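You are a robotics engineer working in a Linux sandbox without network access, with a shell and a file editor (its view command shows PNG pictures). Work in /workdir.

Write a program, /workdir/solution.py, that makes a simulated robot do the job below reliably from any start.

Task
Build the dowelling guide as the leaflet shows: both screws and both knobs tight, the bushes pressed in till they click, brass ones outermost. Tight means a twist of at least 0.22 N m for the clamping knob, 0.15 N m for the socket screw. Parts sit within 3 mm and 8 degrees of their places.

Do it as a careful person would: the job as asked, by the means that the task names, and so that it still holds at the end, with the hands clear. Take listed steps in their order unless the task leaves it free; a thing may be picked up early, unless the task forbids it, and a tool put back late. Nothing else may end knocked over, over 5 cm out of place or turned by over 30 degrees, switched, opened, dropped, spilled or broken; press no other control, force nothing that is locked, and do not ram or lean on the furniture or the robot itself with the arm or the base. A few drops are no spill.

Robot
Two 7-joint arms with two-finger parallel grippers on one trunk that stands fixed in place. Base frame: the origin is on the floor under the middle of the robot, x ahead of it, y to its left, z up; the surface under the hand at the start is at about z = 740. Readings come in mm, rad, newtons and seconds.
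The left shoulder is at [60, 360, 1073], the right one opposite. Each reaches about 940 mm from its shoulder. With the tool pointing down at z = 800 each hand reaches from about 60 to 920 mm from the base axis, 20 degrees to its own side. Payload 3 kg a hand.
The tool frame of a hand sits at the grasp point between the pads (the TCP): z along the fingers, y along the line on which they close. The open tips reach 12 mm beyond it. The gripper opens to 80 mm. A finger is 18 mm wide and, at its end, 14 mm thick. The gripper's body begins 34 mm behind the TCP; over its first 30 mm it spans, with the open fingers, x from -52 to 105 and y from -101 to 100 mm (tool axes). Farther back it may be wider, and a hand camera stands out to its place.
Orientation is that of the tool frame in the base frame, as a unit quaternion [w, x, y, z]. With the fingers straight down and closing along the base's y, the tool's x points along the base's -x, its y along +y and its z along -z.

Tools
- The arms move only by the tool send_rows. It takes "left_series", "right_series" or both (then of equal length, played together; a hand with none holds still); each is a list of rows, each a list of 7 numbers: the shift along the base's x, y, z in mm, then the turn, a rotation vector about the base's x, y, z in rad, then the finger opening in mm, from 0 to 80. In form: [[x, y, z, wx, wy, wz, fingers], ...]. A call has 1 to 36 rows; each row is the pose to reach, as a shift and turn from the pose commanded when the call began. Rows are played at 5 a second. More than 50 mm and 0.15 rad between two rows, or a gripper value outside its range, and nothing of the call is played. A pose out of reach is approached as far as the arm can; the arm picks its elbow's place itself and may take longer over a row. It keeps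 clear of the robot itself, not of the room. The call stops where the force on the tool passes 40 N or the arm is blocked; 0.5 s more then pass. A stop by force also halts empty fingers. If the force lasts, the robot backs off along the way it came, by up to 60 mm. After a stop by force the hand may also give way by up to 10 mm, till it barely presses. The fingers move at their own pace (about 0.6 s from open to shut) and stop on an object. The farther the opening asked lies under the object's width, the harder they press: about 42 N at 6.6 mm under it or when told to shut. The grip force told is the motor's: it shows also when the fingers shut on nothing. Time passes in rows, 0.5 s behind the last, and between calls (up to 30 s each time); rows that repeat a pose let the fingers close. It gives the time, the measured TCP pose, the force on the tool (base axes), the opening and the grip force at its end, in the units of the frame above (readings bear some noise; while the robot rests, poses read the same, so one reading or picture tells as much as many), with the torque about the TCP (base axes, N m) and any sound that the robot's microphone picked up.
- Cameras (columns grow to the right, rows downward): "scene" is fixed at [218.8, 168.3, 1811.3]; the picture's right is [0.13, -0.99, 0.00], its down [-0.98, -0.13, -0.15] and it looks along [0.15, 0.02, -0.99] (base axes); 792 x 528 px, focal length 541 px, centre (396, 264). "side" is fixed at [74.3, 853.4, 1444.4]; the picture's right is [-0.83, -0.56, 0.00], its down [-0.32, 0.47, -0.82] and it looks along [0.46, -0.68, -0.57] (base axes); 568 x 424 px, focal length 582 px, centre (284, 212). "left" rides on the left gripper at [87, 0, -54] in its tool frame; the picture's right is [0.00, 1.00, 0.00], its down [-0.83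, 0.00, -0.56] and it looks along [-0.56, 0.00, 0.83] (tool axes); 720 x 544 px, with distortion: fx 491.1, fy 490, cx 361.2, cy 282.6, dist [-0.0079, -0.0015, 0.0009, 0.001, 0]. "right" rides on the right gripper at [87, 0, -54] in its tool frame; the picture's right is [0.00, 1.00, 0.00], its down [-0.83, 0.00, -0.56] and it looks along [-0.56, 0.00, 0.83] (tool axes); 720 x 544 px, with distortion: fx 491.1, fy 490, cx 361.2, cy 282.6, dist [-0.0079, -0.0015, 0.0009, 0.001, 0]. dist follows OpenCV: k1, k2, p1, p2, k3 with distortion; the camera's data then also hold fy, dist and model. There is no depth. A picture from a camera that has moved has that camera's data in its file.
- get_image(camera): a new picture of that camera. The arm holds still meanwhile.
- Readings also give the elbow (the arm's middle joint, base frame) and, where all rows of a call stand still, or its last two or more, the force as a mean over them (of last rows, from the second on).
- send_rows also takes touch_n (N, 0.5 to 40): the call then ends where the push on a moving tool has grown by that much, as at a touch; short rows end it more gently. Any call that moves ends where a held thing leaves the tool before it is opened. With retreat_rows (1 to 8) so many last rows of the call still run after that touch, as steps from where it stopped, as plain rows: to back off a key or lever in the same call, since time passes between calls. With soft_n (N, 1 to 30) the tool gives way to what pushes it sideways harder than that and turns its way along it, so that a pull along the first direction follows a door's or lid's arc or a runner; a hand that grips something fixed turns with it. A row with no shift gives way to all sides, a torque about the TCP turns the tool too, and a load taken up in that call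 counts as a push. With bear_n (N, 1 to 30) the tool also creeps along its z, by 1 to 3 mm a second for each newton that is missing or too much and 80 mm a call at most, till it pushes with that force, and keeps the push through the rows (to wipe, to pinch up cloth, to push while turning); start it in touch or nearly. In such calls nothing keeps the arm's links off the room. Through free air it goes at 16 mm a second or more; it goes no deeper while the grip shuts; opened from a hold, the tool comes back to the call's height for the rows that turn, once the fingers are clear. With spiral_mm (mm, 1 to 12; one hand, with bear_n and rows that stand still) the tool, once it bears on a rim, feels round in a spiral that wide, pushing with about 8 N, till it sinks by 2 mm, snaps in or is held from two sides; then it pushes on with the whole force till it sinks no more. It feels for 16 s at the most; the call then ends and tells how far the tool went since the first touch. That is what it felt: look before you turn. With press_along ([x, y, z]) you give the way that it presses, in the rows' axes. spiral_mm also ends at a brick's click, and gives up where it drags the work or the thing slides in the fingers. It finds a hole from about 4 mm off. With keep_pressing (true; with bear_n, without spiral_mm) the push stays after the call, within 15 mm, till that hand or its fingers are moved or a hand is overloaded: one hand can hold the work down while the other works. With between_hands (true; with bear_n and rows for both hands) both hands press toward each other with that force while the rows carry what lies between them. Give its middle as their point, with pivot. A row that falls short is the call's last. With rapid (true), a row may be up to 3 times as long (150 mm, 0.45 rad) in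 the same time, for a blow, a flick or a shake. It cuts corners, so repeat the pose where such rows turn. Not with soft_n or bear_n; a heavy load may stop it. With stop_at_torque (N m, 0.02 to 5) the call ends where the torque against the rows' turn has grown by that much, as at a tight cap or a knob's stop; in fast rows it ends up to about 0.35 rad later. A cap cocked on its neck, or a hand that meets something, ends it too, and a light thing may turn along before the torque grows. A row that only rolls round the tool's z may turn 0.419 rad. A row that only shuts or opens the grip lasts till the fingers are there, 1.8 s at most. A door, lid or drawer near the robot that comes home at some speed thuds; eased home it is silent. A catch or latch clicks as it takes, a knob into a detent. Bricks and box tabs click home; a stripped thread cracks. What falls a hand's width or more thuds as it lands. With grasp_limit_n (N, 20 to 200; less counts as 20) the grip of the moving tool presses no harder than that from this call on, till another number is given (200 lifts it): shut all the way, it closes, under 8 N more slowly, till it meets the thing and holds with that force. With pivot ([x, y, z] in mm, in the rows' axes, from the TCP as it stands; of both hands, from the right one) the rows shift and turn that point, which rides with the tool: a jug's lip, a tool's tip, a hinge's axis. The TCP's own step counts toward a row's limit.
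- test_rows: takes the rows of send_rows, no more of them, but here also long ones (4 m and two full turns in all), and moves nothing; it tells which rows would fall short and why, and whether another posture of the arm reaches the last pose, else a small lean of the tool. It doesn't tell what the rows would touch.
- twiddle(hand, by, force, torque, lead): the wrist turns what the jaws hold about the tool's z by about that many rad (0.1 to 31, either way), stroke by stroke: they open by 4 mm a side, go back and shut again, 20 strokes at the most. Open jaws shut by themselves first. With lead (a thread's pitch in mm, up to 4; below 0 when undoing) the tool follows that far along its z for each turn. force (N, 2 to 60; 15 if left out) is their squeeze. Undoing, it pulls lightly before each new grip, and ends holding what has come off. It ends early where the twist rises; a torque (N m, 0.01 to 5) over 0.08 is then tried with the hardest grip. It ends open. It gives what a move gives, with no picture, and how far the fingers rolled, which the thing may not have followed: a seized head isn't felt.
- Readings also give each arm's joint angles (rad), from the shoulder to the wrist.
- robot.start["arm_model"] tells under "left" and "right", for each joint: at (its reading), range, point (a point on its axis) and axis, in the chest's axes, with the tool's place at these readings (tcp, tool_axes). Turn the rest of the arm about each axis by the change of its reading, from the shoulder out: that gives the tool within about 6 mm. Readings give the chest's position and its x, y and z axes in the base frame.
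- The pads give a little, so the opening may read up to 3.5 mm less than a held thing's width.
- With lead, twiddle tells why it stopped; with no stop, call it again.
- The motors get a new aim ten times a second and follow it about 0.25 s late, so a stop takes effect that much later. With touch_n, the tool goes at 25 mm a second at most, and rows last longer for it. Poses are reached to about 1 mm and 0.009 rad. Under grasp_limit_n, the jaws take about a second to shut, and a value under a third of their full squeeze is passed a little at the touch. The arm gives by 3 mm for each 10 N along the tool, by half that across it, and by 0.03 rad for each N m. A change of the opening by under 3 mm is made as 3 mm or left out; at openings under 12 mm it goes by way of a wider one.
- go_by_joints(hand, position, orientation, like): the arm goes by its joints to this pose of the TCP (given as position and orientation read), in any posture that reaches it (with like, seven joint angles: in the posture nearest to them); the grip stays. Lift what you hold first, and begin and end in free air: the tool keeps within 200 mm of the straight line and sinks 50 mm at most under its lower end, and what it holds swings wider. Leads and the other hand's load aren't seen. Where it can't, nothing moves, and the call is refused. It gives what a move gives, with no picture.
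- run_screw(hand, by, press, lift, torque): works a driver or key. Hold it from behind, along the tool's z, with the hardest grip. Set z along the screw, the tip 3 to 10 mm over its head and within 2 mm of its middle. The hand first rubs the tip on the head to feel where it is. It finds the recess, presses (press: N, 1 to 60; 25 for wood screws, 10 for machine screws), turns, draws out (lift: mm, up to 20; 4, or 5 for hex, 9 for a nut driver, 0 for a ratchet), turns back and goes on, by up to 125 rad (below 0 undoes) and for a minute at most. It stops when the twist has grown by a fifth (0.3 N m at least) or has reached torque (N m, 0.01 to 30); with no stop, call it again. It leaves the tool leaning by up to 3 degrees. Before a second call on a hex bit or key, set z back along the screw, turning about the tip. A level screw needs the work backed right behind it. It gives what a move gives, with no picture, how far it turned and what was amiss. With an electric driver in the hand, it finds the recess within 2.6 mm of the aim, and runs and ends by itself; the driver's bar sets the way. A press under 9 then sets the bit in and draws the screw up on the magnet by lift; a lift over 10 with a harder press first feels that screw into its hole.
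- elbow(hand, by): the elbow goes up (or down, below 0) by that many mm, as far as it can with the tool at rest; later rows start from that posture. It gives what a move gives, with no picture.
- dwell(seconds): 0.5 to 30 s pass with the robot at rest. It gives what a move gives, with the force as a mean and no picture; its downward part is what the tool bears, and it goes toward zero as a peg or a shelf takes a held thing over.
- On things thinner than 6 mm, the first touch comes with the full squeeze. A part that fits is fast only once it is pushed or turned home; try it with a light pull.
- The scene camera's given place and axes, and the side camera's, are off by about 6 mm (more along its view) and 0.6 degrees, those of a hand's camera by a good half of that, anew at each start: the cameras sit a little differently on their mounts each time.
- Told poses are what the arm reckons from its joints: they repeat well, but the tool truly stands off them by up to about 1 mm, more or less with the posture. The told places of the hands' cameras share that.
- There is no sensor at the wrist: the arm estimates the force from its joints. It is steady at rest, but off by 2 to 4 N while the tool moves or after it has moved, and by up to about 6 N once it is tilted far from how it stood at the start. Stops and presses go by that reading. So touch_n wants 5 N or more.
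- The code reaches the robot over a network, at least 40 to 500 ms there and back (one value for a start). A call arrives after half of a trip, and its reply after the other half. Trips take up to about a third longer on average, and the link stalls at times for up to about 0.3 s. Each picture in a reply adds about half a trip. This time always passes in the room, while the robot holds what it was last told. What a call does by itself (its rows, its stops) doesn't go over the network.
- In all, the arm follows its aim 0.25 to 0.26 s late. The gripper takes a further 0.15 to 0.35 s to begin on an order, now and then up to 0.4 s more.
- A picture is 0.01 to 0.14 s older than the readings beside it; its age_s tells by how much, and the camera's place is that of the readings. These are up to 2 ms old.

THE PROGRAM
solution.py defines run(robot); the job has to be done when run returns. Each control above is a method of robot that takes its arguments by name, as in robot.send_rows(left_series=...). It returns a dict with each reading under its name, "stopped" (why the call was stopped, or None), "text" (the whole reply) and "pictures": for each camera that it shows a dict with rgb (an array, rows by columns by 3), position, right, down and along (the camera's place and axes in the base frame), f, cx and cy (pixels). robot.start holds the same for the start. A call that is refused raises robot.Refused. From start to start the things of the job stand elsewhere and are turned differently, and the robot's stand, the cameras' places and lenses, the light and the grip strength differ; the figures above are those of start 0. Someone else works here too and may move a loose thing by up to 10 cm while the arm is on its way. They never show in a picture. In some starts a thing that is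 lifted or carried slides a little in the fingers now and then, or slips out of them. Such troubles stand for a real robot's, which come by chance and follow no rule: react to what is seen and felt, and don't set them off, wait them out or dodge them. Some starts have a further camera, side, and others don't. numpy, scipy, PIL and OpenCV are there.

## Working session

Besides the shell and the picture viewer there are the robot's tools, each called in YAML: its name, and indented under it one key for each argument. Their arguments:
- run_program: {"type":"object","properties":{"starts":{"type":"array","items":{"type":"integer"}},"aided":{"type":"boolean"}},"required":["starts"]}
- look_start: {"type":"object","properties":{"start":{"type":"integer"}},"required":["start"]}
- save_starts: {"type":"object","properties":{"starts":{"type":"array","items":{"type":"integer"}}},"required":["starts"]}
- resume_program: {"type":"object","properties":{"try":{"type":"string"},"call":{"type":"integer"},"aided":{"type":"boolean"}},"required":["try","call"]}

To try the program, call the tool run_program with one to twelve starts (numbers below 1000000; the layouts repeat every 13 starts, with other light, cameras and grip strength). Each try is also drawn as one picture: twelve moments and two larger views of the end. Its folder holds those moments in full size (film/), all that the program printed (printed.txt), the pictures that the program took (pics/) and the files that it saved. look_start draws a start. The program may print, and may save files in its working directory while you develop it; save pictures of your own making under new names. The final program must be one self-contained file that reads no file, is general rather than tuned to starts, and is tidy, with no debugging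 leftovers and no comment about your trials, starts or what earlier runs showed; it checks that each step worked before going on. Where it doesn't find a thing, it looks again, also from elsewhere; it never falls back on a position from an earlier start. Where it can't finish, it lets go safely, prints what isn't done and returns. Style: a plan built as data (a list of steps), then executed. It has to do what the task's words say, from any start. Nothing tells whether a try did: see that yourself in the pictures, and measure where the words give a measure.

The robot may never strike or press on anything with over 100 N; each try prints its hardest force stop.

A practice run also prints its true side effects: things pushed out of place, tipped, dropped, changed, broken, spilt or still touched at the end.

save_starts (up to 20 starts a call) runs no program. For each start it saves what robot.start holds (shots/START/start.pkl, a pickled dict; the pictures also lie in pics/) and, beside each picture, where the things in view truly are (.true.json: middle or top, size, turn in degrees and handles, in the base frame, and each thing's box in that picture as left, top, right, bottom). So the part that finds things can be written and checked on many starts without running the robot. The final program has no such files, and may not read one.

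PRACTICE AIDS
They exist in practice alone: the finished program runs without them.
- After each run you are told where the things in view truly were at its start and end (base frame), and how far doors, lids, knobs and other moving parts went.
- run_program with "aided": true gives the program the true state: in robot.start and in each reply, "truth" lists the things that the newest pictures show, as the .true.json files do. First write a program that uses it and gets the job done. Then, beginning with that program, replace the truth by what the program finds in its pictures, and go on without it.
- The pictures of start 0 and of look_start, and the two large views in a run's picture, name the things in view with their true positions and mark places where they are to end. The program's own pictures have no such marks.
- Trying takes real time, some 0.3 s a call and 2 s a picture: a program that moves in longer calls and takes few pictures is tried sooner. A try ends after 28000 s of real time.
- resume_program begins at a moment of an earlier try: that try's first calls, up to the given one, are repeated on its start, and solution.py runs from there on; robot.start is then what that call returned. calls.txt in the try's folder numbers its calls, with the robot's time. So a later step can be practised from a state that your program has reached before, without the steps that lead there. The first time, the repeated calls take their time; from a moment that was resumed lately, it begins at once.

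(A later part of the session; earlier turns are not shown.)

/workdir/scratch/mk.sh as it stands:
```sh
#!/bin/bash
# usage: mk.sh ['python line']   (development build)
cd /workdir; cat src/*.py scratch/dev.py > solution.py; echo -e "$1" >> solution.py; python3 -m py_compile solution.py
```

run_program:
  starts: [130,131,132,135,136,137,138,140]

```text
start 130: the program ran to its end; ended at 1260 s after 776 calls; force stops 3, the hardest at 45 N; side effects: none; picture: runs/039_start130/film.png
truly, at the start (base frame, mm): dowelling guide base middle [481.0, 115.0, 788.0], turned -90.0 degrees; aluminium stop bar middle [576.0, 126.0, 761.0], turned -86.0 degrees; blue guide plate middle [382.0, 115.0, 757.0], turned -90.0 degrees; spacer block middle [345.0, 270.0, 763.0], turned -128.0 degrees; wide washer middle [492.0, 300.0, 767.0], turned -90.0 degrees; spacer block middle [620.0, -22.0, 754.0], turned 90.0 degrees; wide washer middle [548.0, 300.0, 767.0], turned -90.0 degrees; clamping knob middle [423.0, 313.0, 765.0], turned 9.0 degrees; socket screw middle [627.0, 123.0, 746.0], turned 168.0 degrees; clamping knob middle [286.0, 197.0, 765.0], turned -164.0 degrees; socket screw middle [332.0, -100.0, 757.0], turned -105.0 degrees; brass bush middle [265.0, 75.0, 753.0], turned -3.0 degrees; steel bush middle [263.0, -12.0, 753.0], turned 12.0 degrees; steel bush middle [530.0, 249.0, 762.0], turned 71.0 degrees; brass bush middle [324.0, -6.0, 762.0], turned -56.0 degrees; t-handle hex key middle [582.0, -75.0, 810.0], turned -90.0 degrees
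truly, at the end (base frame, mm): dowelling guide base middle [480.0, 112.0, 788.0], turned -92.0 degrees; aluminium stop bar middle [508.0, 111.0, 784.0], turned -92.0 degrees; blue guide plate middle [460.0, 113.0, 805.0], turned -92.0 degrees; spacer block middle [463.0, 199.0, 789.0], turned 178.0 degrees; wide washer middle [462.0, 198.0, 811.0], turned -122.0 degrees; spacer block middle [457.0, 27.0, 789.0], turned -93.0 degrees; wide washer middle [458.0, 26.0, 811.0], turned -179.0 degrees; clamping knob middle [462.0, 199.0, 825.0], turned -38.0 degrees; socket screw middle [506.0, 65.0, 785.0], turned -77.0 degrees; clamping knob middle [457.0, 27.0, 825.0], turned 140.0 degrees; socket screw middle [509.0, 157.0, 785.0], turned -50.0 degrees; brass bush middle [461.0, 167.0, 810.0], turned -22.0 degrees; steel bush middle [460.0, 131.0, 810.0], turned 23.0 degrees; steel bush middle [459.0, 95.0, 810.0], turned 54.0 degrees; brass bush middle [458.0, 59.0, 810.0], turned -85.0 degrees; pale filler stick middle [366.0, 457.0, 765.0], turned 90.0 degrees
lay the stop bar in the recess: the stop bar is no longer where it was
The dowelling guide is built.

start 131: the program ran to its end; ended at 1404 s after 816 calls; force stops 2, the hardest at 45 N; side effects: none; picture: runs/039_start131/film.png
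truly, at the start (base frame, mm): dowelling guide base middle [539.0, 47.0, 788.0], turned -79.0 degrees; aluminium stop bar middle [670.0, 105.0, 752.0], turned -92.0 degrees; blue guide plate middle [432.0, 65.0, 757.0], turned -90.0 degrees; spacer block middle [329.0, 210.0, 763.0], turned 40.0 degrees; wide washer middle [542.0, 250.0, 767.0], turned -90.0 degrees; spacer block middle [319.0, -166.0, 761.0], turned 107.0 degrees; wide washer middle [598.0, 250.0, 767.0], turned -90.0 degrees; clamping knob middle [474.0, 245.0, 765.0], turned -98.0 degrees; socket screw middle [295.0, -80.0, 746.0], turned -61.0 degrees; clamping knob middle [366.0, 40.0, 765.0], turned -173.0 degrees; socket screw middle [522.0, -92.0, 757.0], turned -108.0 degrees; brass bush middle [448.0, -149.0, 762.0], turned -112.0 degrees; steel bush middle [313.0, 298.0, 753.0], turned -65.0 degrees; steel bush middle [283.0, 143.0, 750.0], turned 68.0 degrees; brass bush middle [647.0, -38.0, 762.0], turned -90.0 degrees; pale filler stick middle [416.0, 407.0, 765.0], turned 90.0 degrees
truly, at the end (base frame, mm): dowelling guide base middle [536.0, 49.0, 788.0], turned -79.0 degrees; aluminium stop bar middle [564.0, 54.0, 784.0], turned -80.0 degrees; blue guide plate middle [517.0, 45.0, 805.0], turned -80.0 degrees; spacer block middle [501.0, 129.0, 789.0], turned 11.0 degrees; wide washer middle [501.0, 130.0, 811.0], turned -169.0 degrees; spacer block middle [532.0, -39.0, 789.0], turned 100.0 degrees; wide washer middle [532.0, -39.0, 811.0], turned -152.0 degrees; clamping knob middle [501.0, 130.0, 825.0], turned 155.0 degrees; socket screw middle [555.0, 99.0, 785.0], turned -84.0 degrees; clamping knob middle [532.0, -39.0, 825.0], turned 145.0 degrees; socket screw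 middle [572.0, 9.0, 785.0], turned 168.0 degrees; brass bush middle [507.0, 98.0, 810.0], turned -71.0 degrees; steel bush middle [513.0, 63.0, 810.0], turned -102.0 degrees; steel bush middle [520.0, 27.0, 810.0], turned -27.0 degrees; brass bush middle [526.0, -8.0, 810.0], turned -20.0 degrees; cork rubbing block middle [422.0, 473.0, 758.0], turned -82.0 degrees
The dowelling guide is built.

start 132: the program ran to its end; ended at 1414 s after 804 calls; force stops 2, the hardest at 45 N; side effects: none; picture: runs/039_start132/film.png
truly, at the start (base frame, mm): dowelling guide base middle [581.0, -85.0, 788.0], turned -90.0 degrees; aluminium stop bar middle [675.0, -85.0, 761.0], turned -90.0 degrees; blue guide plate middle [482.0, -85.0, 757.0], turned -90.0 degrees; spacer block middle [717.0, 129.0, 758.0], turned -151.0 degrees; wide washer middle [592.0, 100.0, 767.0], turned -90.0 degrees; spacer block middle [359.0, -296.0, 754.0], turned 177.0 degrees; wide washer middle [648.0, 100.0, 767.0], turned -90.0 degrees; clamping knob middle [471.0, 154.0, 765.0], turned -150.0 degrees; socket screw middle [489.0, -217.0, 757.0], turned -173.0 degrees; clamping knob middle [340.0, -142.0, 759.0], turned -93.0 degrees; socket screw middle [567.0, 62.0, 757.0], turned 61.0 degrees; brass bush middle [496.0, 82.0, 762.0], turned 37.0 degrees; steel bush middle [425.0, 87.0, 762.0], turned -16.0 degrees; steel bush middle [435.0, -195.0, 762.0], turned 89.0 degrees; brass bush middle [603.0, 50.0, 762.0], turned -112.0 degrees; t-handle hex key middle [682.0, -275.0, 810.0], turned -90.0 degrees
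truly, at the end (base frame, mm): dowelling guide base middle [583.0, -82.0, 788.0], turned -92.0 degrees; aluminium stop bar middle [611.0, -83.0, 784.0], turned -92.0 degrees; blue guide plate middle [563.0, -82.0, 805.0], turned -92.0 degrees; spacer block middle [566.0, 4.0, 789.0], turned -92.0 degrees; wide washer middle [565.0, 4.0, 811.0], turned 96.0 degrees; spacer block middle [560.0, -168.0, 789.0], turned -92.0 degrees; wide washer middle [560.0, -168.0, 811.0], turned -162.0 degrees; clamping knob middle [565.0, 4.0, 825.0], turned -169.0 degrees; socket screw middle [612.0, -37.0, 785.0], turned -96.0 degrees; clamping knob middle [560.0, -167.0, 825.0], turned 134.0 degrees; socket screw middle [609.0, -129.0, 785.0], turned -110.0 degrees; brass bush middle [564.0, -28.0, 810.0], turned 33.0 degrees; steel bush middle [563.0, -64.0, 810.0], turned 19.0 degrees; steel bush middle [562.0, -100.0, 810.0], turned 144.0 degrees; brass bush middle [561.0, -136.0, 810.0], turned -99.0 degrees; caddy middle [542.0, -451.0, 755.0], turned -90.0 degrees
The dowelling guide is built.

start 135: the program ran to its end; ended at 1615 s after 919 calls; force stops 4, the hardest at 46 N; side effects: none; picture: runs/039_start135/film.png
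truly, at the start (base frame, mm): dowelling guide base middle [531.0, 65.0, 788.0], turned -90.0 degrees; aluminium stop bar middle [643.0, 112.0, 761.0], turned -71.0 degrees; blue guide plate middle [432.0, 65.0, 757.0], turned -90.0 degrees; spacer block middle [313.0, 188.0, 758.0], turned 134.0 degrees; wide washer middle [542.0, 250.0, 767.0], turned -90.0 degrees; spacer block middle [299.0, 126.0, 753.0], turned 14.0 degrees; wide washer middle [598.0, 250.0, 767.0], turned -90.0 degrees; clamping knob middle [415.0, 299.0, 765.0], turned 45.0 degrees; socket screw middle [460.0, -170.0, 757.0], turned -179.0 degrees; clamping knob middle [447.0, -92.0, 765.0], turned 100.0 degrees; socket screw middle [611.0, -44.0, 757.0], turned -11.0 degrees; brass bush middle [284.0, 61.0, 750.0], turned -109.0 degrees; steel bush middle [338.0, -18.0, 762.0], turned 13.0 degrees; steel bush middle [460.0, 199.0, 762.0], turned 98.0 degrees; brass bush middle [673.0, 2.0, 753.0], turned -97.0 degrees; t-handle hex key middle [632.0, -125.0, 810.0], turned -90.0 degrees
truly, at the end (base frame, mm): dowelling guide base middle [536.0, 67.0, 788.0], turned -93.0 degrees; aluminium stop bar middle [564.0, 65.0, 784.0], turned -93.0 degrees; blue guide plate middle [516.0, 68.0, 805.0], turned -93.0 degrees; spacer block middle [521.0, 154.0, 789.0], turned -93.0 degrees; wide washer middle [520.0, 154.0, 811.0], turned 170.0 degrees; spacer block middle [511.0, -18.0, 789.0], turned -93.0 degrees; wide washer middle [511.0, -17.0, 811.0], turned 164.0 degrees; clamping knob middle [521.0, 154.0, 825.0], turned -39.0 degrees; socket screw middle [562.0, 19.0, 785.0], turned -86.0 degrees; clamping knob middle [511.0, -18.0, 825.0], turned 28.0 degrees; socket screw middle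 [567.0, 111.0, 785.0], turned 82.0 degrees; brass bush middle [513.0, 14.0, 810.0], turned -159.0 degrees; steel bush middle [515.0, 50.0, 810.0], turned 33.0 degrees; steel bush middle [517.0, 86.0, 810.0], turned 33.0 degrees; brass bush middle [519.0, 122.0, 810.0], turned 155.0 degrees; cork rubbing block middle [422.0, 473.0, 758.0], turned -82.0 degrees
press a steel bush in: the steel bush slipped out of the left hand
press a brass bush in: the brass bush slipped out of the right hand
The dowelling guide is built.

start 136: the program ran to its end; ended at 1514 s after 856 calls; force stops 2, the hardest at 46 N; side effects: none; picture: runs/039_start136/film.png
truly, at the start (base frame, mm): dowelling guide base middle [531.0, -35.0, 788.0], turned -90.0 degrees; aluminium stop bar middle [625.0, -35.0, 761.0], turned -90.0 degrees; blue guide plate middle [432.0, -35.0, 757.0], turned -90.0 degrees; spacer block middle [308.0, 103.0, 754.0], turned -94.0 degrees; wide washer middle [542.0, 150.0, 767.0], turned -90.0 degrees; spacer block middle [425.0, -209.0, 763.0], turned 33.0 degrees; wide washer middle [598.0, 150.0, 767.0], turned -90.0 degrees; clamping knob middle [315.0, 183.0, 756.0], turned 82.0 degrees; socket screw middle [540.0, -191.0, 757.0], turned 179.0 degrees; clamping knob middle [312.0, -114.0, 756.0], turned -88.0 degrees; socket screw middle [618.0, -146.0, 757.0], turned 92.0 degrees; brass bush middle [375.0, 170.0, 762.0], turned 78.0 degrees; steel bush middle [339.0, -2.0, 762.0], turned 79.0 degrees; steel bush middle [356.0, -43.0, 762.0], turned -90.0 degrees; brass bush middle [500.0, -172.0, 762.0], turned -55.0 degrees; t-handle hex key middle [632.0, -225.0, 810.0], turned -90.0 degrees
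truly, at the end (base frame, mm): dowelling guide base middle [535.0, -37.0, 788.0], turned -92.0 degrees; aluminium stop bar middle [563.0, -38.0, 784.0], turned -92.0 degrees; blue guide plate middle [515.0, -37.0, 805.0], turned -92.0 degrees; spacer block middle [518.0, 49.0, 789.0], turned 178.0 degrees; wide washer middle [519.0, 49.0, 811.0], turned 148.0 degrees; spacer block middle [512.0, -122.0, 789.0], turned 87.0 degrees; wide washer middle [512.0, -123.0, 811.0], turned 151.0 degrees; clamping knob middle [518.0, 49.0, 825.0], turned 84.0 degrees; socket screw middle [561.0, -84.0, 785.0], turned 67.0 degrees; clamping knob middle [512.0, -123.0, 825.0], turned -153.0 degrees; socket screw middle [565.0, 8.0, 785.0], turned -126.0 degrees; brass bush middle [517.0, 17.0, 810.0], turned 64.0 degrees; steel bush middle [516.0, -19.0, 810.0], turned 1.0 degrees; steel bush middle [515.0, -55.0, 810.0], turned -38.0 degrees; brass bush middle [513.0, -91.0, 810.0], turned -4.0 degrees; cork rubbing block middle [422.0, 373.0, 758.0], turned -82.0 degrees
The dowelling guide is built.

start 137: the program ran to its end; ended at 1531 s after 900 calls; force stops 3, the hardest at 78 N; side effects: none; picture: runs/039_start137/film.png
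truly, at the start (base frame, mm): dowelling guide base middle [531.0, 65.0, 788.0], turned -90.0 degrees; aluminium stop bar middle [625.0, 65.0, 761.0], turned -90.0 degrees; blue guide plate middle [432.0, 65.0, 757.0], turned -90.0 degrees; spacer block middle [350.0, 266.0, 763.0], turned 83.0 degrees; wide washer middle [542.0, 250.0, 767.0], turned -90.0 degrees; spacer block middle [365.0, -3.0, 763.0], turned 12.0 degrees; wide washer middle [598.0, 250.0, 767.0], turned -90.0 degrees; clamping knob middle [409.0, 287.0, 765.0], turned -46.0 degrees; socket screw middle [604.0, -47.0, 757.0], turned 46.0 degrees; clamping knob middle [438.0, -84.0, 765.0], turned 44.0 degrees; socket screw middle [671.0, 62.0, 746.0], turned -77.0 degrees; brass bush middle [419.0, -170.0, 762.0], turned 133.0 degrees; steel bush middle [501.0, 205.0, 762.0], turned -67.0 degrees; steel bush middle [330.0, 95.0, 762.0], turned 5.0 degrees; brass bush middle [427.0, 198.0, 762.0], turned -94.0 degrees; t-handle hex key middle [632.0, -125.0, 810.0], turned -90.0 degrees
truly, at the end (base frame, mm): dowelling guide base middle [533.0, 64.0, 788.0], turned -93.0 degrees; aluminium stop bar middle [561.0, 62.0, 784.0], turned -93.0 degrees; blue guide plate middle [513.0, 65.0, 805.0], turned -93.0 degrees; spacer block middle [517.0, 150.0, 789.0], turned 87.0 degrees; wide washer middle [517.0, 151.0, 811.0], turned 172.0 degrees; spacer block middle [509.0, -21.0, 789.0], turned 88.0 degrees; wide washer middle [509.0, -21.0, 811.0], turned -165.0 degrees; clamping knob middle [517.0, 151.0, 825.0], turned -110.0 degrees; socket screw middle [563.0, 108.0, 785.0], turned -100.0 degrees; clamping knob middle [509.0, -21.0, 825.0], turned 19.0 degrees; socket screw middle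 [559.0, 17.0, 785.0], turned 77.0 degrees; brass bush middle [510.0, 11.0, 810.0], turned 154.0 degrees; steel bush middle [512.0, 47.0, 810.0], turned 144.0 degrees; steel bush middle [514.0, 83.0, 810.0], turned 33.0 degrees; brass bush middle [515.0, 119.0, 810.0], turned -113.0 degrees; cork rubbing block middle [422.0, 473.0, 758.0], turned -82.0 degrees
press a steel bush in: the steel bush has shifted in the fingers
The dowelling guide is built.

start 138: the program ran to its end; ended at 1305 s after 785 calls; force stops 2, the hardest at 44 N; side effects: none; picture: runs/039_start138/film.png
truly, at the start (base frame, mm): dowelling guide base middle [581.0, -85.0, 788.0], turned -90.0 degrees; aluminium stop bar middle [700.0, -84.0, 761.0], turned -96.0 degrees; blue guide plate middle [482.0, -85.0, 757.0], turned -90.0 degrees; spacer block middle [507.0, 56.0, 763.0], turned 14.0 degrees; wide washer middle [592.0, 100.0, 767.0], turned -90.0 degrees; spacer block middle [410.0, -176.0, 763.0], turned -175.0 degrees; wide washer middle [648.0, 100.0, 767.0], turned -90.0 degrees; clamping knob middle [530.0, 117.0, 765.0], turned -89.0 degrees; socket screw middle [651.0, 47.0, 757.0], turned 24.0 degrees; clamping knob middle [411.0, -45.0, 765.0], turned -76.0 degrees; socket screw middle [452.0, -293.0, 757.0], turned 98.0 degrees; brass bush middle [428.0, 123.0, 762.0], turned -27.0 degrees; steel bush middle [655.0, -63.0, 762.0], turned -103.0 degrees; steel bush middle [384.0, -302.0, 762.0], turned 133.0 degrees; brass bush middle [361.0, -145.0, 753.0], turned -83.0 degrees; washer rest middle [620.0, 100.0, 759.0], turned 0.0 degrees
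truly, at the end (base frame, mm): dowelling guide base middle [582.0, -81.0, 788.0], turned -92.0 degrees; aluminium stop bar middle [609.0, -82.0, 784.0], turned -92.0 degrees; blue guide plate middle [562.0, -80.0, 805.0], turned -92.0 degrees; spacer block middle [564.0, 6.0, 789.0], turned 0.0 degrees; wide washer middle [564.0, 6.0, 811.0], turned 132.0 degrees; spacer block middle [559.0, -166.0, 789.0], turned 180.0 degrees; wide washer middle [559.0, -166.0, 811.0], turned -147.0 degrees; clamping knob middle [564.0, 6.0, 825.0], turned -153.0 degrees; socket screw middle [611.0, -35.0, 785.0], turned -97.0 degrees; clamping knob middle [559.0, -166.0, 825.0], turned -99.0 degrees; socket screw middle [608.0, -127.0, 785.0], turned -85.0 degrees; brass bush middle [563.0, -26.0, 810.0], turned -44.0 degrees; steel bush middle [561.0, -98.0, 810.0], turned -9.0 degrees; steel bush middle [562.0, -62.0, 810.0], turned -170.0 degrees; brass bush middle [560.0, -134.0, 810.0], turned -68.0 degrees; caddy middle [542.0, -451.0, 755.0], turned -90.0 degrees
put the guide plate on the studs: the left hand did not get to its place: it stays off its aim
The dowelling guide is built.

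start 140: the program ran to its end; ended at 2308 s after 1109 calls; force stops 3, the hardest at 46 N; side effects: none; picture: runs/039_start140/film.png
truly, at the start (base frame, mm): 
truly, at the end (base frame, mm): dowelling guide base middle [526.0, 14.0, 788.0], turned -96.0 degrees; aluminium stop bar middle [553.0, 11.0, 784.0], turned -96.0 degrees; blue guide plate middle [506.0, 16.0, 805.0], turned -96.0 degrees; spacer block middle [515.0, 102.0, 789.0], turned -7.0 degrees; wide washer middle [516.0, 102.0, 811.0], turned 118.0 degrees; spacer block middle [497.0, -69.0, 789.0], turned -96.0 degrees; wide washer middle [497.0, -69.0, 811.0], turned -154.0 degrees; clamping knob middle [515.0, 102.0, 825.0], turned 142.0 degrees; socket screw middle [549.0, -34.0, 785.0], turned 112.0 degrees; clamping knob middle [497.0, -69.0, 825.0], turned -46.0 degrees; socket screw middle [559.0, 57.0, 785.0], turned 83.0 degrees; brass bush middle [512.0, 70.0, 810.0], turned -147.0 degrees; steel bush middle [508.0, 34.0, 810.0], turned 131.0 degrees; steel bush middle [504.0, -2.0, 810.0], turned -45.0 degrees; brass bush middle [501.0, -37.0, 810.0], turned -119.0 degrees; cork rubbing block middle [422.0, 423.0, 758.0], turned -82.0 degrees
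The dowelling guide is built.
```

```bash
cd /workdir; ls runs/039_start137 | head; head -c 600 runs/039_start137/calls.txt; echo; grep -n -i -E "force|stop" runs/039_start137/calls.txt | head -20 | cut -c1-220; tail -60 runs/039_start137/calls.txt | cut -c1-100 | head -5
```

```text
calls.txt
film
film.png
pics
printed.txt
solution.py
1 2.4 s send_rows
2 2.5 s get_image
3 2.7 s get_image
4 6.7 s send_rows
5 6.8 s get_image
6 9.6 s send_rows
7 9.8 s get_image
8 11.6 s send_rows
9 11.7 s get_image
10 15.0 s send_rows
11 15.1 s get_image
12 18.0 s send_rows
13 18.1 s get_image
14 24.4 s send_rows
15 24.4 s get_image
16 27.3 s send_rows
17 27.4 s get_image
18 29.3 s send_rows
19 29.4 s get_image
20 32.7 s send_rows
21 32.8 s get_image
22 35.6 s send_rows
23 35.7 s get_image
24 37.0 s test_rows
25 42.2 s send_rows
26 45.7 s send_rows
27 45.8 s get_image
28 47.1 s send_rows
29 47.2 s get_image
30 49.3 s send_rows
31 49.4 s get_im
841 1447.8 s send_rows
842 1449.0 s send_rows
843 1451.9 s send_rows
844 1452.0 s get_image
845 1452.2 s test_rows
```

View /workdir/runs/039_start137/film.png

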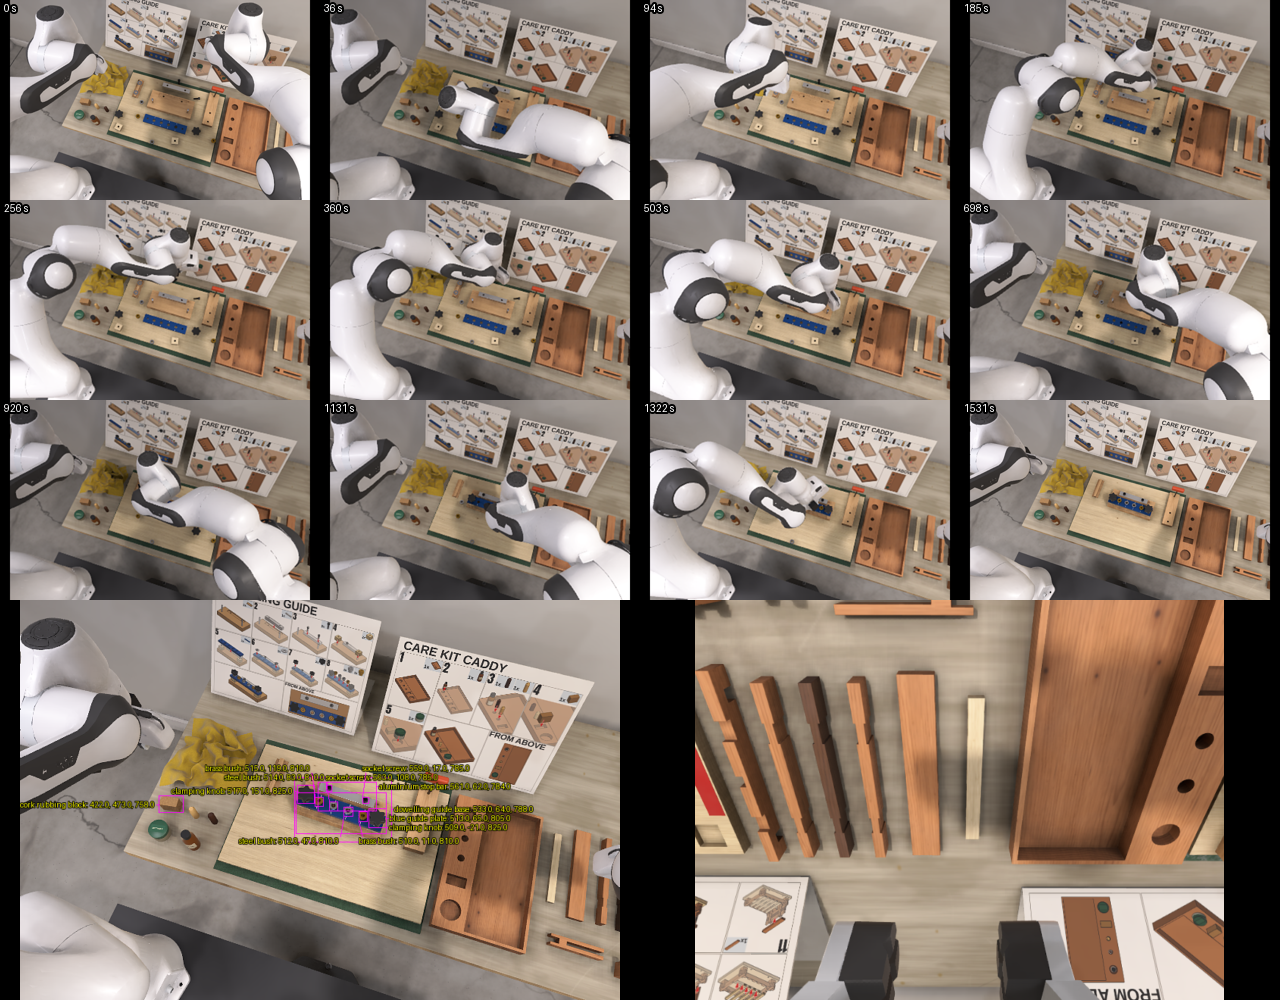

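```bash
cd /workdir && cp solution.py scratch/sol_039.py && grep -rh "stops so far" runs/00*/printed.txt 2>/dev/null | sort | uniq -c | sort -rn | head -5; awk 'NR>=690' runs/039_start137/calls.txt | awk '{printf "%s:%s%s ", $1, $2, ($4=="send_rows"?"":substr($4,1,1))}' | fold -w 220; scratch/mk.sh 'LIMIT=7000; TROUBLES=9'
```

```text
690:1211.2 691:1212.4 692:1213.6 693:1216.8 694:1218.5 695:1219.8 696:1221.0 697:1222.2 698:1223.4 699:1224.6 700:1225.8 701:1227.0 702:1228.7 703:1230.3 704:1230.4g 705:1233.6t 706:1238.0 707:1238.2t 708:1243.2 709:1243
.3g 710:1244.6 711:1246.8 712:1248.0 713:1250.0 714:1250.1g 715:1250.4t 716:1252.8 717:1252.9g 718:1254.9 719:1255.0g 720:1256.2 721:1257.9 722:1258.9 723:1260.5 724:1262.1 725:1263.2 726:1263.2g 727:1263.6t 728:1265.2 7
29:1266.7 730:1267.7 731:1268.9 732:1270.3 733:1272.0 734:1272.1g 735:1279.6t 736:1282.4 737:1282.5g 738:1283.9 739:1286.1 740:1287.3 741:1289.3 742:1289.4g 743:1289.8t 744:1292.7 745:1292.8g 746:1294.9 747:1295.0g 748:1
296.4 749:1296.5g 750:1297.8 751:1299.2 752:1300.2 753:1301.4 754:1302.5 755:1319.6 756:1320.7 757:1321.9 758:1323.5 759:1323.8t 760:1331.0 761:1332.8 762:1333.9 763:1335.1 764:1336.7 765:1336.9t 766:1340.5 767:1343.9 76
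8:1344.0g 769:1345.3 770:1345.4g 771:1347.7 772:1347.8g 773:1349.0 774:1349.2g 775:1351.2 776:1351.3g 777:1352.6 778:1352.7g 779:1354.6 780:1354.7g 781:1356.0 782:1356.1g 783:1359.1 784:1359.2g 785:1360.5 786:1360.6g 787
:1362.7 788:1362.8g 789:1364.1 790:1364.2g 791:1366.2 792:1366.3g 793:1367.6 794:1367.7g 795:1369.6 796:1369.7g 797:1371.0 798:1371.1g 799:1377.5t 800:1379.7 801:1379.9t 802:1384.5 803:1384.6g 804:1385.9 805:1388.1 806:1
389.7 807:1391.7 808:1391.8g 809:1392.2t 810:1397.1 811:1397.2g 812:1399.2 813:1399.3g 814:1400.5 815:1401.8 816:1402.9 817:1404.3 818:1405.4 819:1407.0 820:1408.6 821:1409.6 822:1409.7g 823:1410.2t 824:1414.7 825:1420.2
g 826:1420.4t 827:1424.0 828:1425.6 829:1426.6 830:1429.1 831:1430.3 832:1431.5 833:1433.2 834:1433.3g 835:1436.1t 836:1439.2 837:1439.4t 838:1444.2 839:1444.3g 840:1445.6 841:1447.8 842:1449.0 843:1451.9 844:1452.0g 845
:1452.2t 846:1454.5 847:1454.5g 848:1456.6 849:1456.7g 850:1457.9 851:1459.5 852:1460.6 853:1461.6 854:1463.2 855:1463.3g 856:1463.7t 857:1468.1 858:1468.3t 859:1471.9 860:1473.4 861:1474.5 862:1476.2 863:1477.4 864:1478
.8 865:1480.4 866:1480.5g 867:1483.7t 868:1486.7 869:1486.9t 870:1492.1 871:1492.2g 872:1493.5 873:1495.7 874:1496.9 875:1498.9 876:1499.0g 877:1499.3t 878:1501.4 879:1501.5g 880:1503.5 881:1503.6g 882:1504.8 883:1506.6 
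884:1507.7 885:1508.9 886:1510.6 887:1510.7g 888:1511.1t 889:1515.0 890:1515.2t 891:1518.6 892:1520.2 893:1521.2 894:1523.7 895:1524.8 896:1526.1 897:1527.7 898:1527.8g 899:1528.2t 900:1531.0 
```

run_program:
  starts: [137,138,140,133,134,139,141,142]
  aided: true

```text
start 137: the program ran to its end; ended at 1478 s after 816 calls; force stops 2, the hardest at 44 N; side effects: none; picture: runs/040_start137/film.png
truly, at the start (base frame, mm): dowelling guide base middle [531.0, 65.0, 788.0], turned -90.0 degrees; aluminium stop bar middle [625.0, 65.0, 761.0], turned -90.0 degrees; blue guide plate middle [432.0, 65.0, 757.0], turned -90.0 degrees; spacer block middle [350.0, 266.0, 763.0], turned 83.0 degrees; wide washer middle [542.0, 250.0, 767.0], turned -90.0 degrees; spacer block middle [365.0, -3.0, 763.0], turned 12.0 degrees; wide washer middle [598.0, 250.0, 767.0], turned -90.0 degrees; clamping knob middle [409.0, 287.0, 765.0], turned -46.0 degrees; socket screw middle [604.0, -47.0, 757.0], turned 46.0 degrees; clamping knob middle [438.0, -84.0, 765.0], turned 44.0 degrees; socket screw middle [671.0, 62.0, 746.0], turned -77.0 degrees; brass bush middle [419.0, -170.0, 762.0], turned 133.0 degrees; steel bush middle [501.0, 205.0, 762.0], turned -67.0 degrees; steel bush middle [330.0, 95.0, 762.0], turned 5.0 degrees; brass bush middle [427.0, 198.0, 762.0], turned -94.0 degrees; t-handle hex key middle [632.0, -125.0, 810.0], turned -90.0 degrees
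truly, at the end (base frame, mm): dowelling guide base middle [529.0, 65.0, 788.0], turned -93.0 degrees; aluminium stop bar middle [557.0, 63.0, 784.0], turned -93.0 degrees; blue guide plate middle [509.0, 66.0, 805.0], turned -93.0 degrees; spacer block middle [514.0, 151.0, 789.0], turned -3.0 degrees; wide washer middle [514.0, 152.0, 811.0], turned 125.0 degrees; spacer block middle [505.0, -20.0, 789.0], turned -3.0 degrees; wide washer middle [504.0, -20.0, 811.0], turned -152.0 degrees; clamping knob middle [514.0, 152.0, 825.0], turned -99.0 degrees; socket screw middle [560.0, 109.0, 785.0], turned -92.0 degrees; clamping knob middle [504.0, -20.0, 825.0], turned 82.0 degrees; socket screw middle [555.0, 17.0, 785.0], turned 82.0 degrees; brass bush middle [506.0, 12.0, 810.0], turned 147.0 degrees; steel bush middle [508.0, 48.0, 810.0], turned -37.0 degrees; steel bush middle [510.0, 84.0, 810.0], turned 30.0 degrees; brass bush middle [512.0, 120.0, 810.0], turned -100.0 degrees; cork rubbing block middle [422.0, 473.0, 758.0], turned -82.0 degrees
put a spacer on its stud: the spacer is no longer where it was
The dowelling guide is built.
last step 23 calls 816 sim 1477.7 real 2613 cpu 192

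start 138: the program ran to its end; ended at 1393 s after 810 calls; force stops 4, the hardest at 45 N; side effects: none; picture: runs/040_start138/film.png
truly, at the start (base frame, mm): dowelling guide base middle [581.0, -85.0, 788.0], turned -90.0 degrees; aluminium stop bar middle [700.0, -84.0, 761.0], turned -96.0 degrees; blue guide plate middle [482.0, -85.0, 757.0], turned -90.0 degrees; spacer block middle [507.0, 56.0, 763.0], turned 14.0 degrees; wide washer middle [592.0, 100.0, 767.0], turned -90.0 degrees; spacer block middle [410.0, -176.0, 763.0], turned -175.0 degrees; wide washer middle [648.0, 100.0, 767.0], turned -90.0 degrees; clamping knob middle [530.0, 117.0, 765.0], turned -89.0 degrees; socket screw middle [651.0, 47.0, 757.0], turned 24.0 degrees; clamping knob middle [411.0, -45.0, 765.0], turned -76.0 degrees; socket screw middle [452.0, -293.0, 757.0], turned 98.0 degrees; brass bush middle [428.0, 123.0, 762.0], turned -27.0 degrees; steel bush middle [655.0, -63.0, 762.0], turned -103.0 degrees; steel bush middle [384.0, -302.0, 762.0], turned 133.0 degrees; brass bush middle [361.0, -145.0, 753.0], turned -83.0 degrees; washer rest middle [620.0, 100.0, 759.0], turned 0.0 degrees
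truly, at the end (base frame, mm): dowelling guide base middle [584.0, -81.0, 788.0], turned -92.0 degrees; aluminium stop bar middle [612.0, -82.0, 784.0], turned -92.0 degrees; blue guide plate middle [564.0, -80.0, 805.0], turned -92.0 degrees; spacer block middle [568.0, 5.0, 789.0], turned -2.0 degrees; wide washer middle [568.0, 5.0, 811.0], turned 103.0 degrees; spacer block middle [561.0, -166.0, 789.0], turned 179.0 degrees; wide washer middle [561.0, -167.0, 811.0], turned 150.0 degrees; clamping knob middle [568.0, 5.0, 825.0], turned -166.0 degrees; socket screw middle [611.0, -128.0, 785.0], turned -115.0 degrees; clamping knob middle [561.0, -167.0, 825.0], turned -99.0 degrees; socket screw middle [614.0, -36.0, 785.0], turned -67.0 degrees; brass bush middle [566.0, -26.0, 810.0], turned -43.0 degrees; steel bush middle [564.0, -98.0, 810.0], turned -142.0 degrees; steel bush middle [565.0, -62.0, 810.0], turned 172.0 degrees; brass bush middle [562.0, -134.0, 810.0], turned -70.0 degrees; caddy middle [542.0, -451.0, 755.0], turned -90.0 degrees
put a spacer on its stud: the spacer is no longer where it was
The dowelling guide is built.
last step 23 calls 810 sim 1392.6 real 2540 cpu 99

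start 140: the program ran to its end; ended at 2652 s after 1221 calls; force stops 4, the hardest at 49 N; side effects: none; picture: runs/040_start140/film.png
truly, at the start (base frame, mm): 
truly, at the end (base frame, mm): dowelling guide base middle [486.0, 18.0, 788.0], turned -119.0 degrees; aluminium stop bar middle [510.0, 4.0, 784.0], turned -119.0 degrees; blue guide plate middle [468.0, 28.0, 805.0], turned -119.0 degrees; spacer block middle [510.0, 102.0, 789.0], turned -29.0 degrees; wide washer middle [511.0, 102.0, 811.0], turned 103.0 degrees; spacer block middle [427.0, -47.0, 789.0], turned -120.0 degrees; wide washer middle [426.0, -47.0, 811.0], turned -177.0 degrees; clamping knob middle [510.0, 103.0, 825.0], turned 79.0 degrees; socket screw middle [488.0, -36.0, 785.0], turned -171.0 degrees; clamping knob middle [426.0, -48.0, 825.0], turned -26.0 degrees; socket screw middle [532.0, 45.0, 785.0], turned -143.0 degrees; brass bush middle [494.0, 75.0, 810.0], turned 104.0 degrees; steel bush middle [477.0, 43.0, 810.0], turned 112.0 degrees; steel bush middle [459.0, 12.0, 810.0], turned 160.0 degrees; brass bush middle [441.0, -19.0, 810.0], turned -122.0 degrees; cork rubbing block middle [422.0, 423.0, 758.0], turned -82.0 degrees
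tighten a knob: the knob is not to be seen in its place
set a knob on its stud: the knob does not go in
press a steel bush in: the steel bush is no longer where it was
The dowelling guide is built.
last step 23 calls 1221 sim 2651.8 real 4312 cpu 390

start 133: the program ran to its end; ended at 2906 s after 1386 calls; force stops 3, the hardest at 45 N; side effects: none; picture: runs/040_start133/film.png
truly, at the start (base frame, mm): dowelling guide base middle [481.0, 115.0, 788.0], turned -90.0 degrees; aluminium stop bar middle [575.0, 115.0, 761.0], turned -90.0 degrees; blue guide plate middle [382.0, 115.0, 757.0], turned -90.0 degrees; spacer block middle [269.0, 324.0, 761.0], turned 65.0 degrees; wide washer middle [492.0, 300.0, 767.0], turned -90.0 degrees; spacer block middle [310.0, -50.0, 763.0], turned -85.0 degrees; wide washer middle [548.0, 300.0, 767.0], turned -90.0 degrees; clamping knob middle [365.0, 260.0, 765.0], turned 93.0 degrees; socket screw middle [643.0, 145.0, 745.0], turned 52.0 degrees; clamping knob middle [646.0, -1.0, 755.0], turned -103.0 degrees; socket screw middle [262.0, 143.0, 748.0], turned -55.0 degrees; brass bush middle [581.0, 230.0, 762.0], turned -57.0 degrees; steel bush middle [265.0, -58.0, 753.0], turned 126.0 degrees; steel bush middle [239.0, 10.0, 750.0], turned 15.0 degrees; brass bush middle [263.0, 184.0, 753.0], turned -29.0 degrees; t-handle hex key middle [582.0, -75.0, 810.0], turned -90.0 degrees
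truly, at the end (base frame, mm): dowelling guide base middle [467.0, 116.0, 788.0], turned -96.0 degrees; aluminium stop bar middle [494.0, 113.0, 784.0], turned -96.0 degrees; blue guide plate middle [447.0, 118.0, 805.0], turned -96.0 degrees; spacer block middle [456.0, 204.0, 789.0], turned -7.0 degrees; wide washer middle [457.0, 204.0, 811.0], turned -171.0 degrees; spacer block middle [437.0, 33.0, 789.0], turned -7.0 degrees; wide washer middle [438.0, 33.0, 811.0], turned -163.0 degrees; clamping knob middle [456.0, 204.0, 825.0], turned 84.0 degrees; socket screw middle [499.0, 159.0, 785.0], turned -173.0 degrees; clamping knob middle [437.0, 33.0, 825.0], turned -36.0 degrees; socket screw middle [489.0, 67.0, 785.0], turned -116.0 degrees; brass bush middle [453.0, 172.0, 810.0], turned -106.0 degrees; steel bush middle [449.0, 136.0, 810.0], turned 151.0 degrees; steel bush middle [445.0, 101.0, 810.0], turned -178.0 degrees; brass bush middle [441.0, 65.0, 810.0], turned -75.0 degrees; pale filler stick middle [366.0, 457.0, 765.0], turned 90.0 degrees
tighten a socket screw: the screw does not go tight
set a knob on its stud: the fingers shut to 40.3 mm on the knob
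set a knob on its stud: the fingers met something on their way to the knob
set a knob on its stud: the fingers met something on their way to the knob
set a knob on its stud: the fingers met something on their way to the knob
set a knob on its stud: the fingers met something on their way to the knob
set a knob on its stud: the fingers met something on their way to the knob
set a knob on its stud: the fingers met something on their way to the knob
The dowelling guide is built.
last step 23 calls 1386 sim 2905.7 real 4457 cpu 450

start 134: the program ran to its end; ended at 1654 s after 969 calls; force stops 4, the hardest at 46 N; side effects: none; picture: runs/040_start134/film.png
truly, at the start (base frame, mm): dowelling guide base middle [531.0, -85.0, 788.0], turned -90.0 degrees; aluminium stop bar middle [641.0, -48.0, 761.0], turned 54.0 degrees; blue guide plate middle [432.0, -85.0, 757.0], turned -90.0 degrees; spacer block middle [341.0, 48.0, 763.0], turned 158.0 degrees; wide washer middle [542.0, 100.0, 767.0], turned -90.0 degrees; spacer block middle [359.0, -190.0, 763.0], turned -10.0 degrees; wide washer middle [598.0, 100.0, 767.0], turned -90.0 degrees; clamping knob middle [405.0, 146.0, 765.0], turned 76.0 degrees; socket screw middle [672.0, -143.0, 748.0], turned -99.0 degrees; clamping knob middle [342.0, -247.0, 765.0], turned -117.0 degrees; socket screw middle [542.0, -231.0, 757.0], turned -30.0 degrees; brass bush middle [604.0, 51.0, 762.0], turned -111.0 degrees; steel bush middle [290.0, -77.0, 750.0], turned -14.0 degrees; steel bush middle [334.0, -147.0, 762.0], turned -95.0 degrees; brass bush middle [665.0, -208.0, 753.0], turned -107.0 degrees; t-handle hex key middle [632.0, -275.0, 810.0], turned -90.0 degrees
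truly, at the end (base frame, mm): dowelling guide base middle [535.0, -80.0, 788.0], turned -91.0 degrees; aluminium stop bar middle [563.0, -80.0, 784.0], turned 89.0 degrees; blue guide plate middle [515.0, -79.0, 805.0], turned -91.0 degrees; spacer block middle [517.0, 6.0, 789.0], turned 179.0 degrees; wide washer middle [516.0, 7.0, 811.0], turned -54.0 degrees; spacer block middle [513.0, -165.0, 789.0], turned -1.0 degrees; wide washer middle [513.0, -166.0, 811.0], turned 139.0 degrees; clamping knob middle [517.0, 7.0, 825.0], turned 32.0 degrees; socket screw middle [564.0, -34.0, 785.0], turned -150.0 degrees; clamping knob middle [514.0, -165.0, 825.0], turned -150.0 degrees; socket screw middle [562.0, -126.0, 785.0], turned 123.0 degrees; brass bush middle [516.0, -25.0, 810.0], turned -96.0 degrees; steel bush middle [515.0, -61.0, 810.0], turned 23.0 degrees; steel bush middle [515.0, -97.0, 810.0], turned -51.0 degrees; brass bush middle [514.0, -133.0, 810.0], turned -39.0 degrees; caddy middle [492.0, -451.0, 755.0], turned -90.0 degrees
The dowelling guide is built.
last step 23 calls 969 sim 1653.9 real 2610 cpu 204

start 139: the program ran to its end; ended at 1444 s after 814 calls; force stops 3, the hardest at 45 N; side effects: none; picture: runs/040_start139/film.png
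truly, at the start (base frame, mm): dowelling guide base middle [581.0, -35.0, 788.0], turned -90.0 degrees; aluminium stop bar middle [675.0, -35.0, 761.0], turned -90.0 degrees; blue guide plate middle [482.0, -35.0, 757.0], turned -90.0 degrees; spacer block middle [418.0, 78.0, 763.0], turned 122.0 degrees; wide washer middle [592.0, 150.0, 767.0], turned -90.0 degrees; spacer block middle [409.0, -234.0, 763.0], turned -174.0 degrees; wide washer middle [648.0, 150.0, 767.0], turned -90.0 degrees; clamping knob middle [519.0, 116.0, 765.0], turned -163.0 degrees; socket screw middle [594.0, -271.0, 757.0], turned -124.0 degrees; clamping knob middle [411.0, -8.0, 765.0], turned -41.0 degrees; socket screw middle [481.0, -243.0, 757.0], turned 33.0 degrees; brass bush middle [697.0, 63.0, 762.0], turned -21.0 degrees; steel bush middle [647.0, 101.0, 762.0], turned 150.0 degrees; steel bush middle [436.0, -169.0, 762.0], turned -126.0 degrees; brass bush middle [763.0, -90.0, 750.0], turned 158.0 degrees; t-handle hex key middle [682.0, -225.0, 810.0], turned -90.0 degrees
truly, at the end (base frame, mm): dowelling guide base middle [586.0, -38.0, 788.0], turned -90.0 degrees; aluminium stop bar middle [614.0, -38.0, 784.0], turned -90.0 degrees; blue guide plate middle [566.0, -38.0, 805.0], turned -90.0 degrees; spacer block middle [566.0, 48.0, 789.0], turned 90.0 degrees; wide washer middle [566.0, 48.0, 811.0], turned 158.0 degrees; spacer block middle [566.0, -124.0, 789.0], turned 178.0 degrees; wide washer middle [566.0, -124.0, 811.0], turned -145.0 degrees; clamping knob middle [566.0, 48.0, 825.0], turned 155.0 degrees; socket screw middle [614.0, -84.0, 785.0], turned 92.0 degrees; clamping knob middle [566.0, -124.0, 825.0], turned -33.0 degrees; socket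 screw middle [614.0, 8.0, 785.0], turned -113.0 degrees; brass bush middle [566.0, 16.0, 810.0], turned -21.0 degrees; steel bush middle [566.0, -20.0, 810.0], turned -173.0 degrees; steel bush middle [566.0, -56.0, 810.0], turned -127.0 degrees; brass bush middle [566.0, -92.0, 810.0], turned -84.0 degrees; cork rubbing block middle [472.0, 373.0, 758.0], turned -82.0 degrees
lay the stop bar in the recess: the stop bar is no longer where it was
The dowelling guide is built.
last step 23 calls 814 sim 1443.9 real 2563 cpu 111

start 141: the program ran to its end; ended at 1802 s after 915 calls; force stops 4, the hardest at 46 N; side effects: none; picture: runs/040_start141/film.png
truly, at the start (base frame, mm): dowelling guide base middle [481.0, 65.0, 788.0], turned -90.0 degrees; aluminium stop bar middle [590.0, 47.0, 761.0], turned 70.0 degrees; blue guide plate middle [382.0, 65.0, 757.0], turned -90.0 degrees; spacer block middle [252.0, 50.0, 754.0], turned -141.0 degrees; wide washer middle [492.0, 250.0, 767.0], turned -90.0 degrees; spacer block middle [261.0, -65.0, 758.0], turned -62.0 degrees; wide washer middle [548.0, 250.0, 767.0], turned -90.0 degrees; clamping knob middle [346.0, 297.0, 765.0], turned 134.0 degrees; socket screw middle [565.0, -55.0, 757.0], turned -51.0 degrees; clamping knob middle [305.0, -157.0, 765.0], turned -31.0 degrees; socket screw middle [250.0, -125.0, 747.0], turned 148.0 degrees; brass bush middle [569.0, 207.0, 762.0], turned 21.0 degrees; steel bush middle [513.0, 202.0, 762.0], turned 28.0 degrees; steel bush middle [383.0, -115.0, 762.0], turned -98.0 degrees; brass bush middle [262.0, 327.0, 749.0], turned 7.0 degrees; t-handle hex key middle [582.0, -125.0, 810.0], turned -90.0 degrees
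truly, at the end (base frame, mm): dowelling guide base middle [482.0, 66.0, 788.0], turned -91.0 degrees; aluminium stop bar middle [510.0, 65.0, 784.0], turned 89.0 degrees; blue guide plate middle [462.0, 66.0, 805.0], turned -91.0 degrees; spacer block middle [464.0, 152.0, 789.0], turned -91.0 degrees; wide washer middle [463.0, 152.0, 811.0], turned -161.0 degrees; spacer block middle [460.0, -20.0, 789.0], turned -91.0 degrees; wide washer middle [461.0, -20.0, 811.0], turned 151.0 degrees; clamping knob middle [464.0, 152.0, 825.0], turned 144.0 degrees; socket screw middle [511.0, 111.0, 785.0], turned 157.0 degrees; clamping knob middle [461.0, -20.0, 825.0], turned -52.0 degrees; socket screw middle [509.0, 19.0, 785.0], turned -156.0 degrees; brass bush middle [461.0, 12.0, 810.0], turned 36.0 degrees; steel bush middle [462.0, 84.0, 810.0], turned 84.0 degrees; steel bush middle [462.0, 48.0, 810.0], turned -114.0 degrees; brass bush middle [463.0, 120.0, 810.0], turned -159.0 degrees; cork rubbing block middle [372.0, 473.0, 758.0], turned -82.0 degrees
put a spacer on its stud: the spacer slipped out of the right hand
The dowelling guide is built.
last step 23 calls 915 sim 1801.7 real 2985 cpu 212

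start 142: the program ran to its end; ended at 1200 s after 729 calls; force stops 5, the hardest at 46 N; side effects: none; picture: runs/040_start142/film.png
truly, at the start (base frame, mm): dowelling guide base middle [581.0, -85.0, 788.0], turned -90.0 degrees; aluminium stop bar middle [675.0, -85.0, 761.0], turned -90.0 degrees; blue guide plate middle [482.0, -85.0, 757.0], turned -90.0 degrees; spacer block middle [384.0, 49.0, 763.0], turned 113.0 degrees; wide washer middle [592.0, 100.0, 767.0], turned -90.0 degrees; spacer block middle [408.0, -279.0, 763.0], turned -110.0 degrees; wide washer middle [648.0, 100.0, 767.0], turned -90.0 degrees; clamping knob middle [475.0, 157.0, 765.0], turned -124.0 degrees; socket screw middle [370.0, -161.0, 753.0], turned 165.0 degrees; clamping knob middle [492.0, -303.0, 765.0], turned -86.0 degrees; socket screw middle [436.0, -141.0, 757.0], turned -131.0 degrees; brass bush middle [392.0, -88.0, 762.0], turned 0.0 degrees; steel bush middle [674.0, -183.0, 762.0], turned -124.0 degrees; steel bush middle [356.0, -281.0, 753.0], turned -103.0 degrees; brass bush middle [430.0, 30.0, 762.0], turned -21.0 degrees; washer rest middle [620.0, 100.0, 759.0], turned 0.0 degrees
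truly, at the end (base frame, mm): dowelling guide base middle [581.0, -81.0, 788.0], turned -90.0 degrees; aluminium stop bar middle [610.0, -81.0, 784.0], turned -90.0 degrees; blue guide plate middle [561.0, -82.0, 805.0], turned -90.0 degrees; spacer block middle [561.0, 4.0, 789.0], turned -180.0 degrees; wide washer middle [561.0, 4.0, 811.0], turned 128.0 degrees; spacer block middle [561.0, -168.0, 789.0], turned -89.0 degrees; wide washer middle [562.0, -167.0, 811.0], turned -163.0 degrees; clamping knob middle [561.0, 5.0, 825.0], turned -148.0 degrees; socket screw middle [609.0, -35.0, 785.0], turned 42.0 degrees; clamping knob middle [562.0, -167.0, 825.0], turned -93.0 degrees; socket screw middle [610.0, -127.0, 785.0], turned -100.0 degrees; brass bush middle [561.0, -136.0, 810.0], turned 0.0 degrees; steel bush middle [561.0, -100.0, 810.0], turned 157.0 degrees; steel bush middle [561.0, -64.0, 810.0], turned -67.0 degrees; brass bush middle [561.0, -28.0, 810.0], turned -23.0 degrees; caddy middle [542.0, -451.0, 755.0], turned -90.0 degrees
The dowelling guide is built.
last step 23 calls 729 sim 1200.4 real 2317 cpu 95
```

```bash
cd /workdir; grep -n -E "^STEP|^PRINT|^refit (True|False) base|^      base" runs/040_start140/trace.txt | sed -E 's/^([0-9]+):(refit (True|False)|     ) base \[([^]]*)\] yaw ([-0-9.]+).*\] yaw ([-0-9.]+) tilt.*/\1 base \3 [\4] est \5 true \6/' | awk '{ if ($2=="base") { k=$NF; if (k!=last) print; last=k } else print }' | cut -c1-140 | sed -n '14,70p'
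```

```text
714:STEP 12 put a washer on its stud call 554 t 1275.2 real 1651
743:STEP 13 put a washer on its stud call 574 t 1314.8 real 1709
771:STEP 14 set a knob on its stud call 592 t 1344.0 real 1747
801:STEP 15 tighten a knob call 613 t 1380.1 real 1792
924 base False [532.1  15.7 788. ] est -0.3 true -104.0
926:PRINT tighten a knob: the knob is not to be seen in its place
996 base True [499.   15.1 788. ] est -22.2 true -112.0
998:STEP 16 set a knob on its stud call 784 t 1695.9 real 2550
1032 base True [494.6  15.5 788. ] est -24.3 true -114.0
1050 base True [490.3  17.  788. ] est -26.6 true -116.0
1064:PRINT set a knob on its stud: the knob does not go in
1123 base  [484.8  18.9 788. ] est -28.9 true -119.0
1153:STEP 17 tighten a knob call 895 t 1915.6 real 2991
1223:STEP 18 press a brass bush in call 962 t 2060.1 real 3494
1331:STEP 19 press a steel bush in call 1058 t 2336.1 real 3898
1345:PRINT press a steel bush in: the steel bush is no longer where it was
1442:STEP 20 press a steel bush in call 1137 t 2485.8 real 4076
1485:STEP 21 press a brass bush in call 1167 t 2538.5 real 4170
1548:STEP 22 take the hands away call 1219 t 2647.2 real 4309
1550:PRINT The dowelling guide is built.
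```

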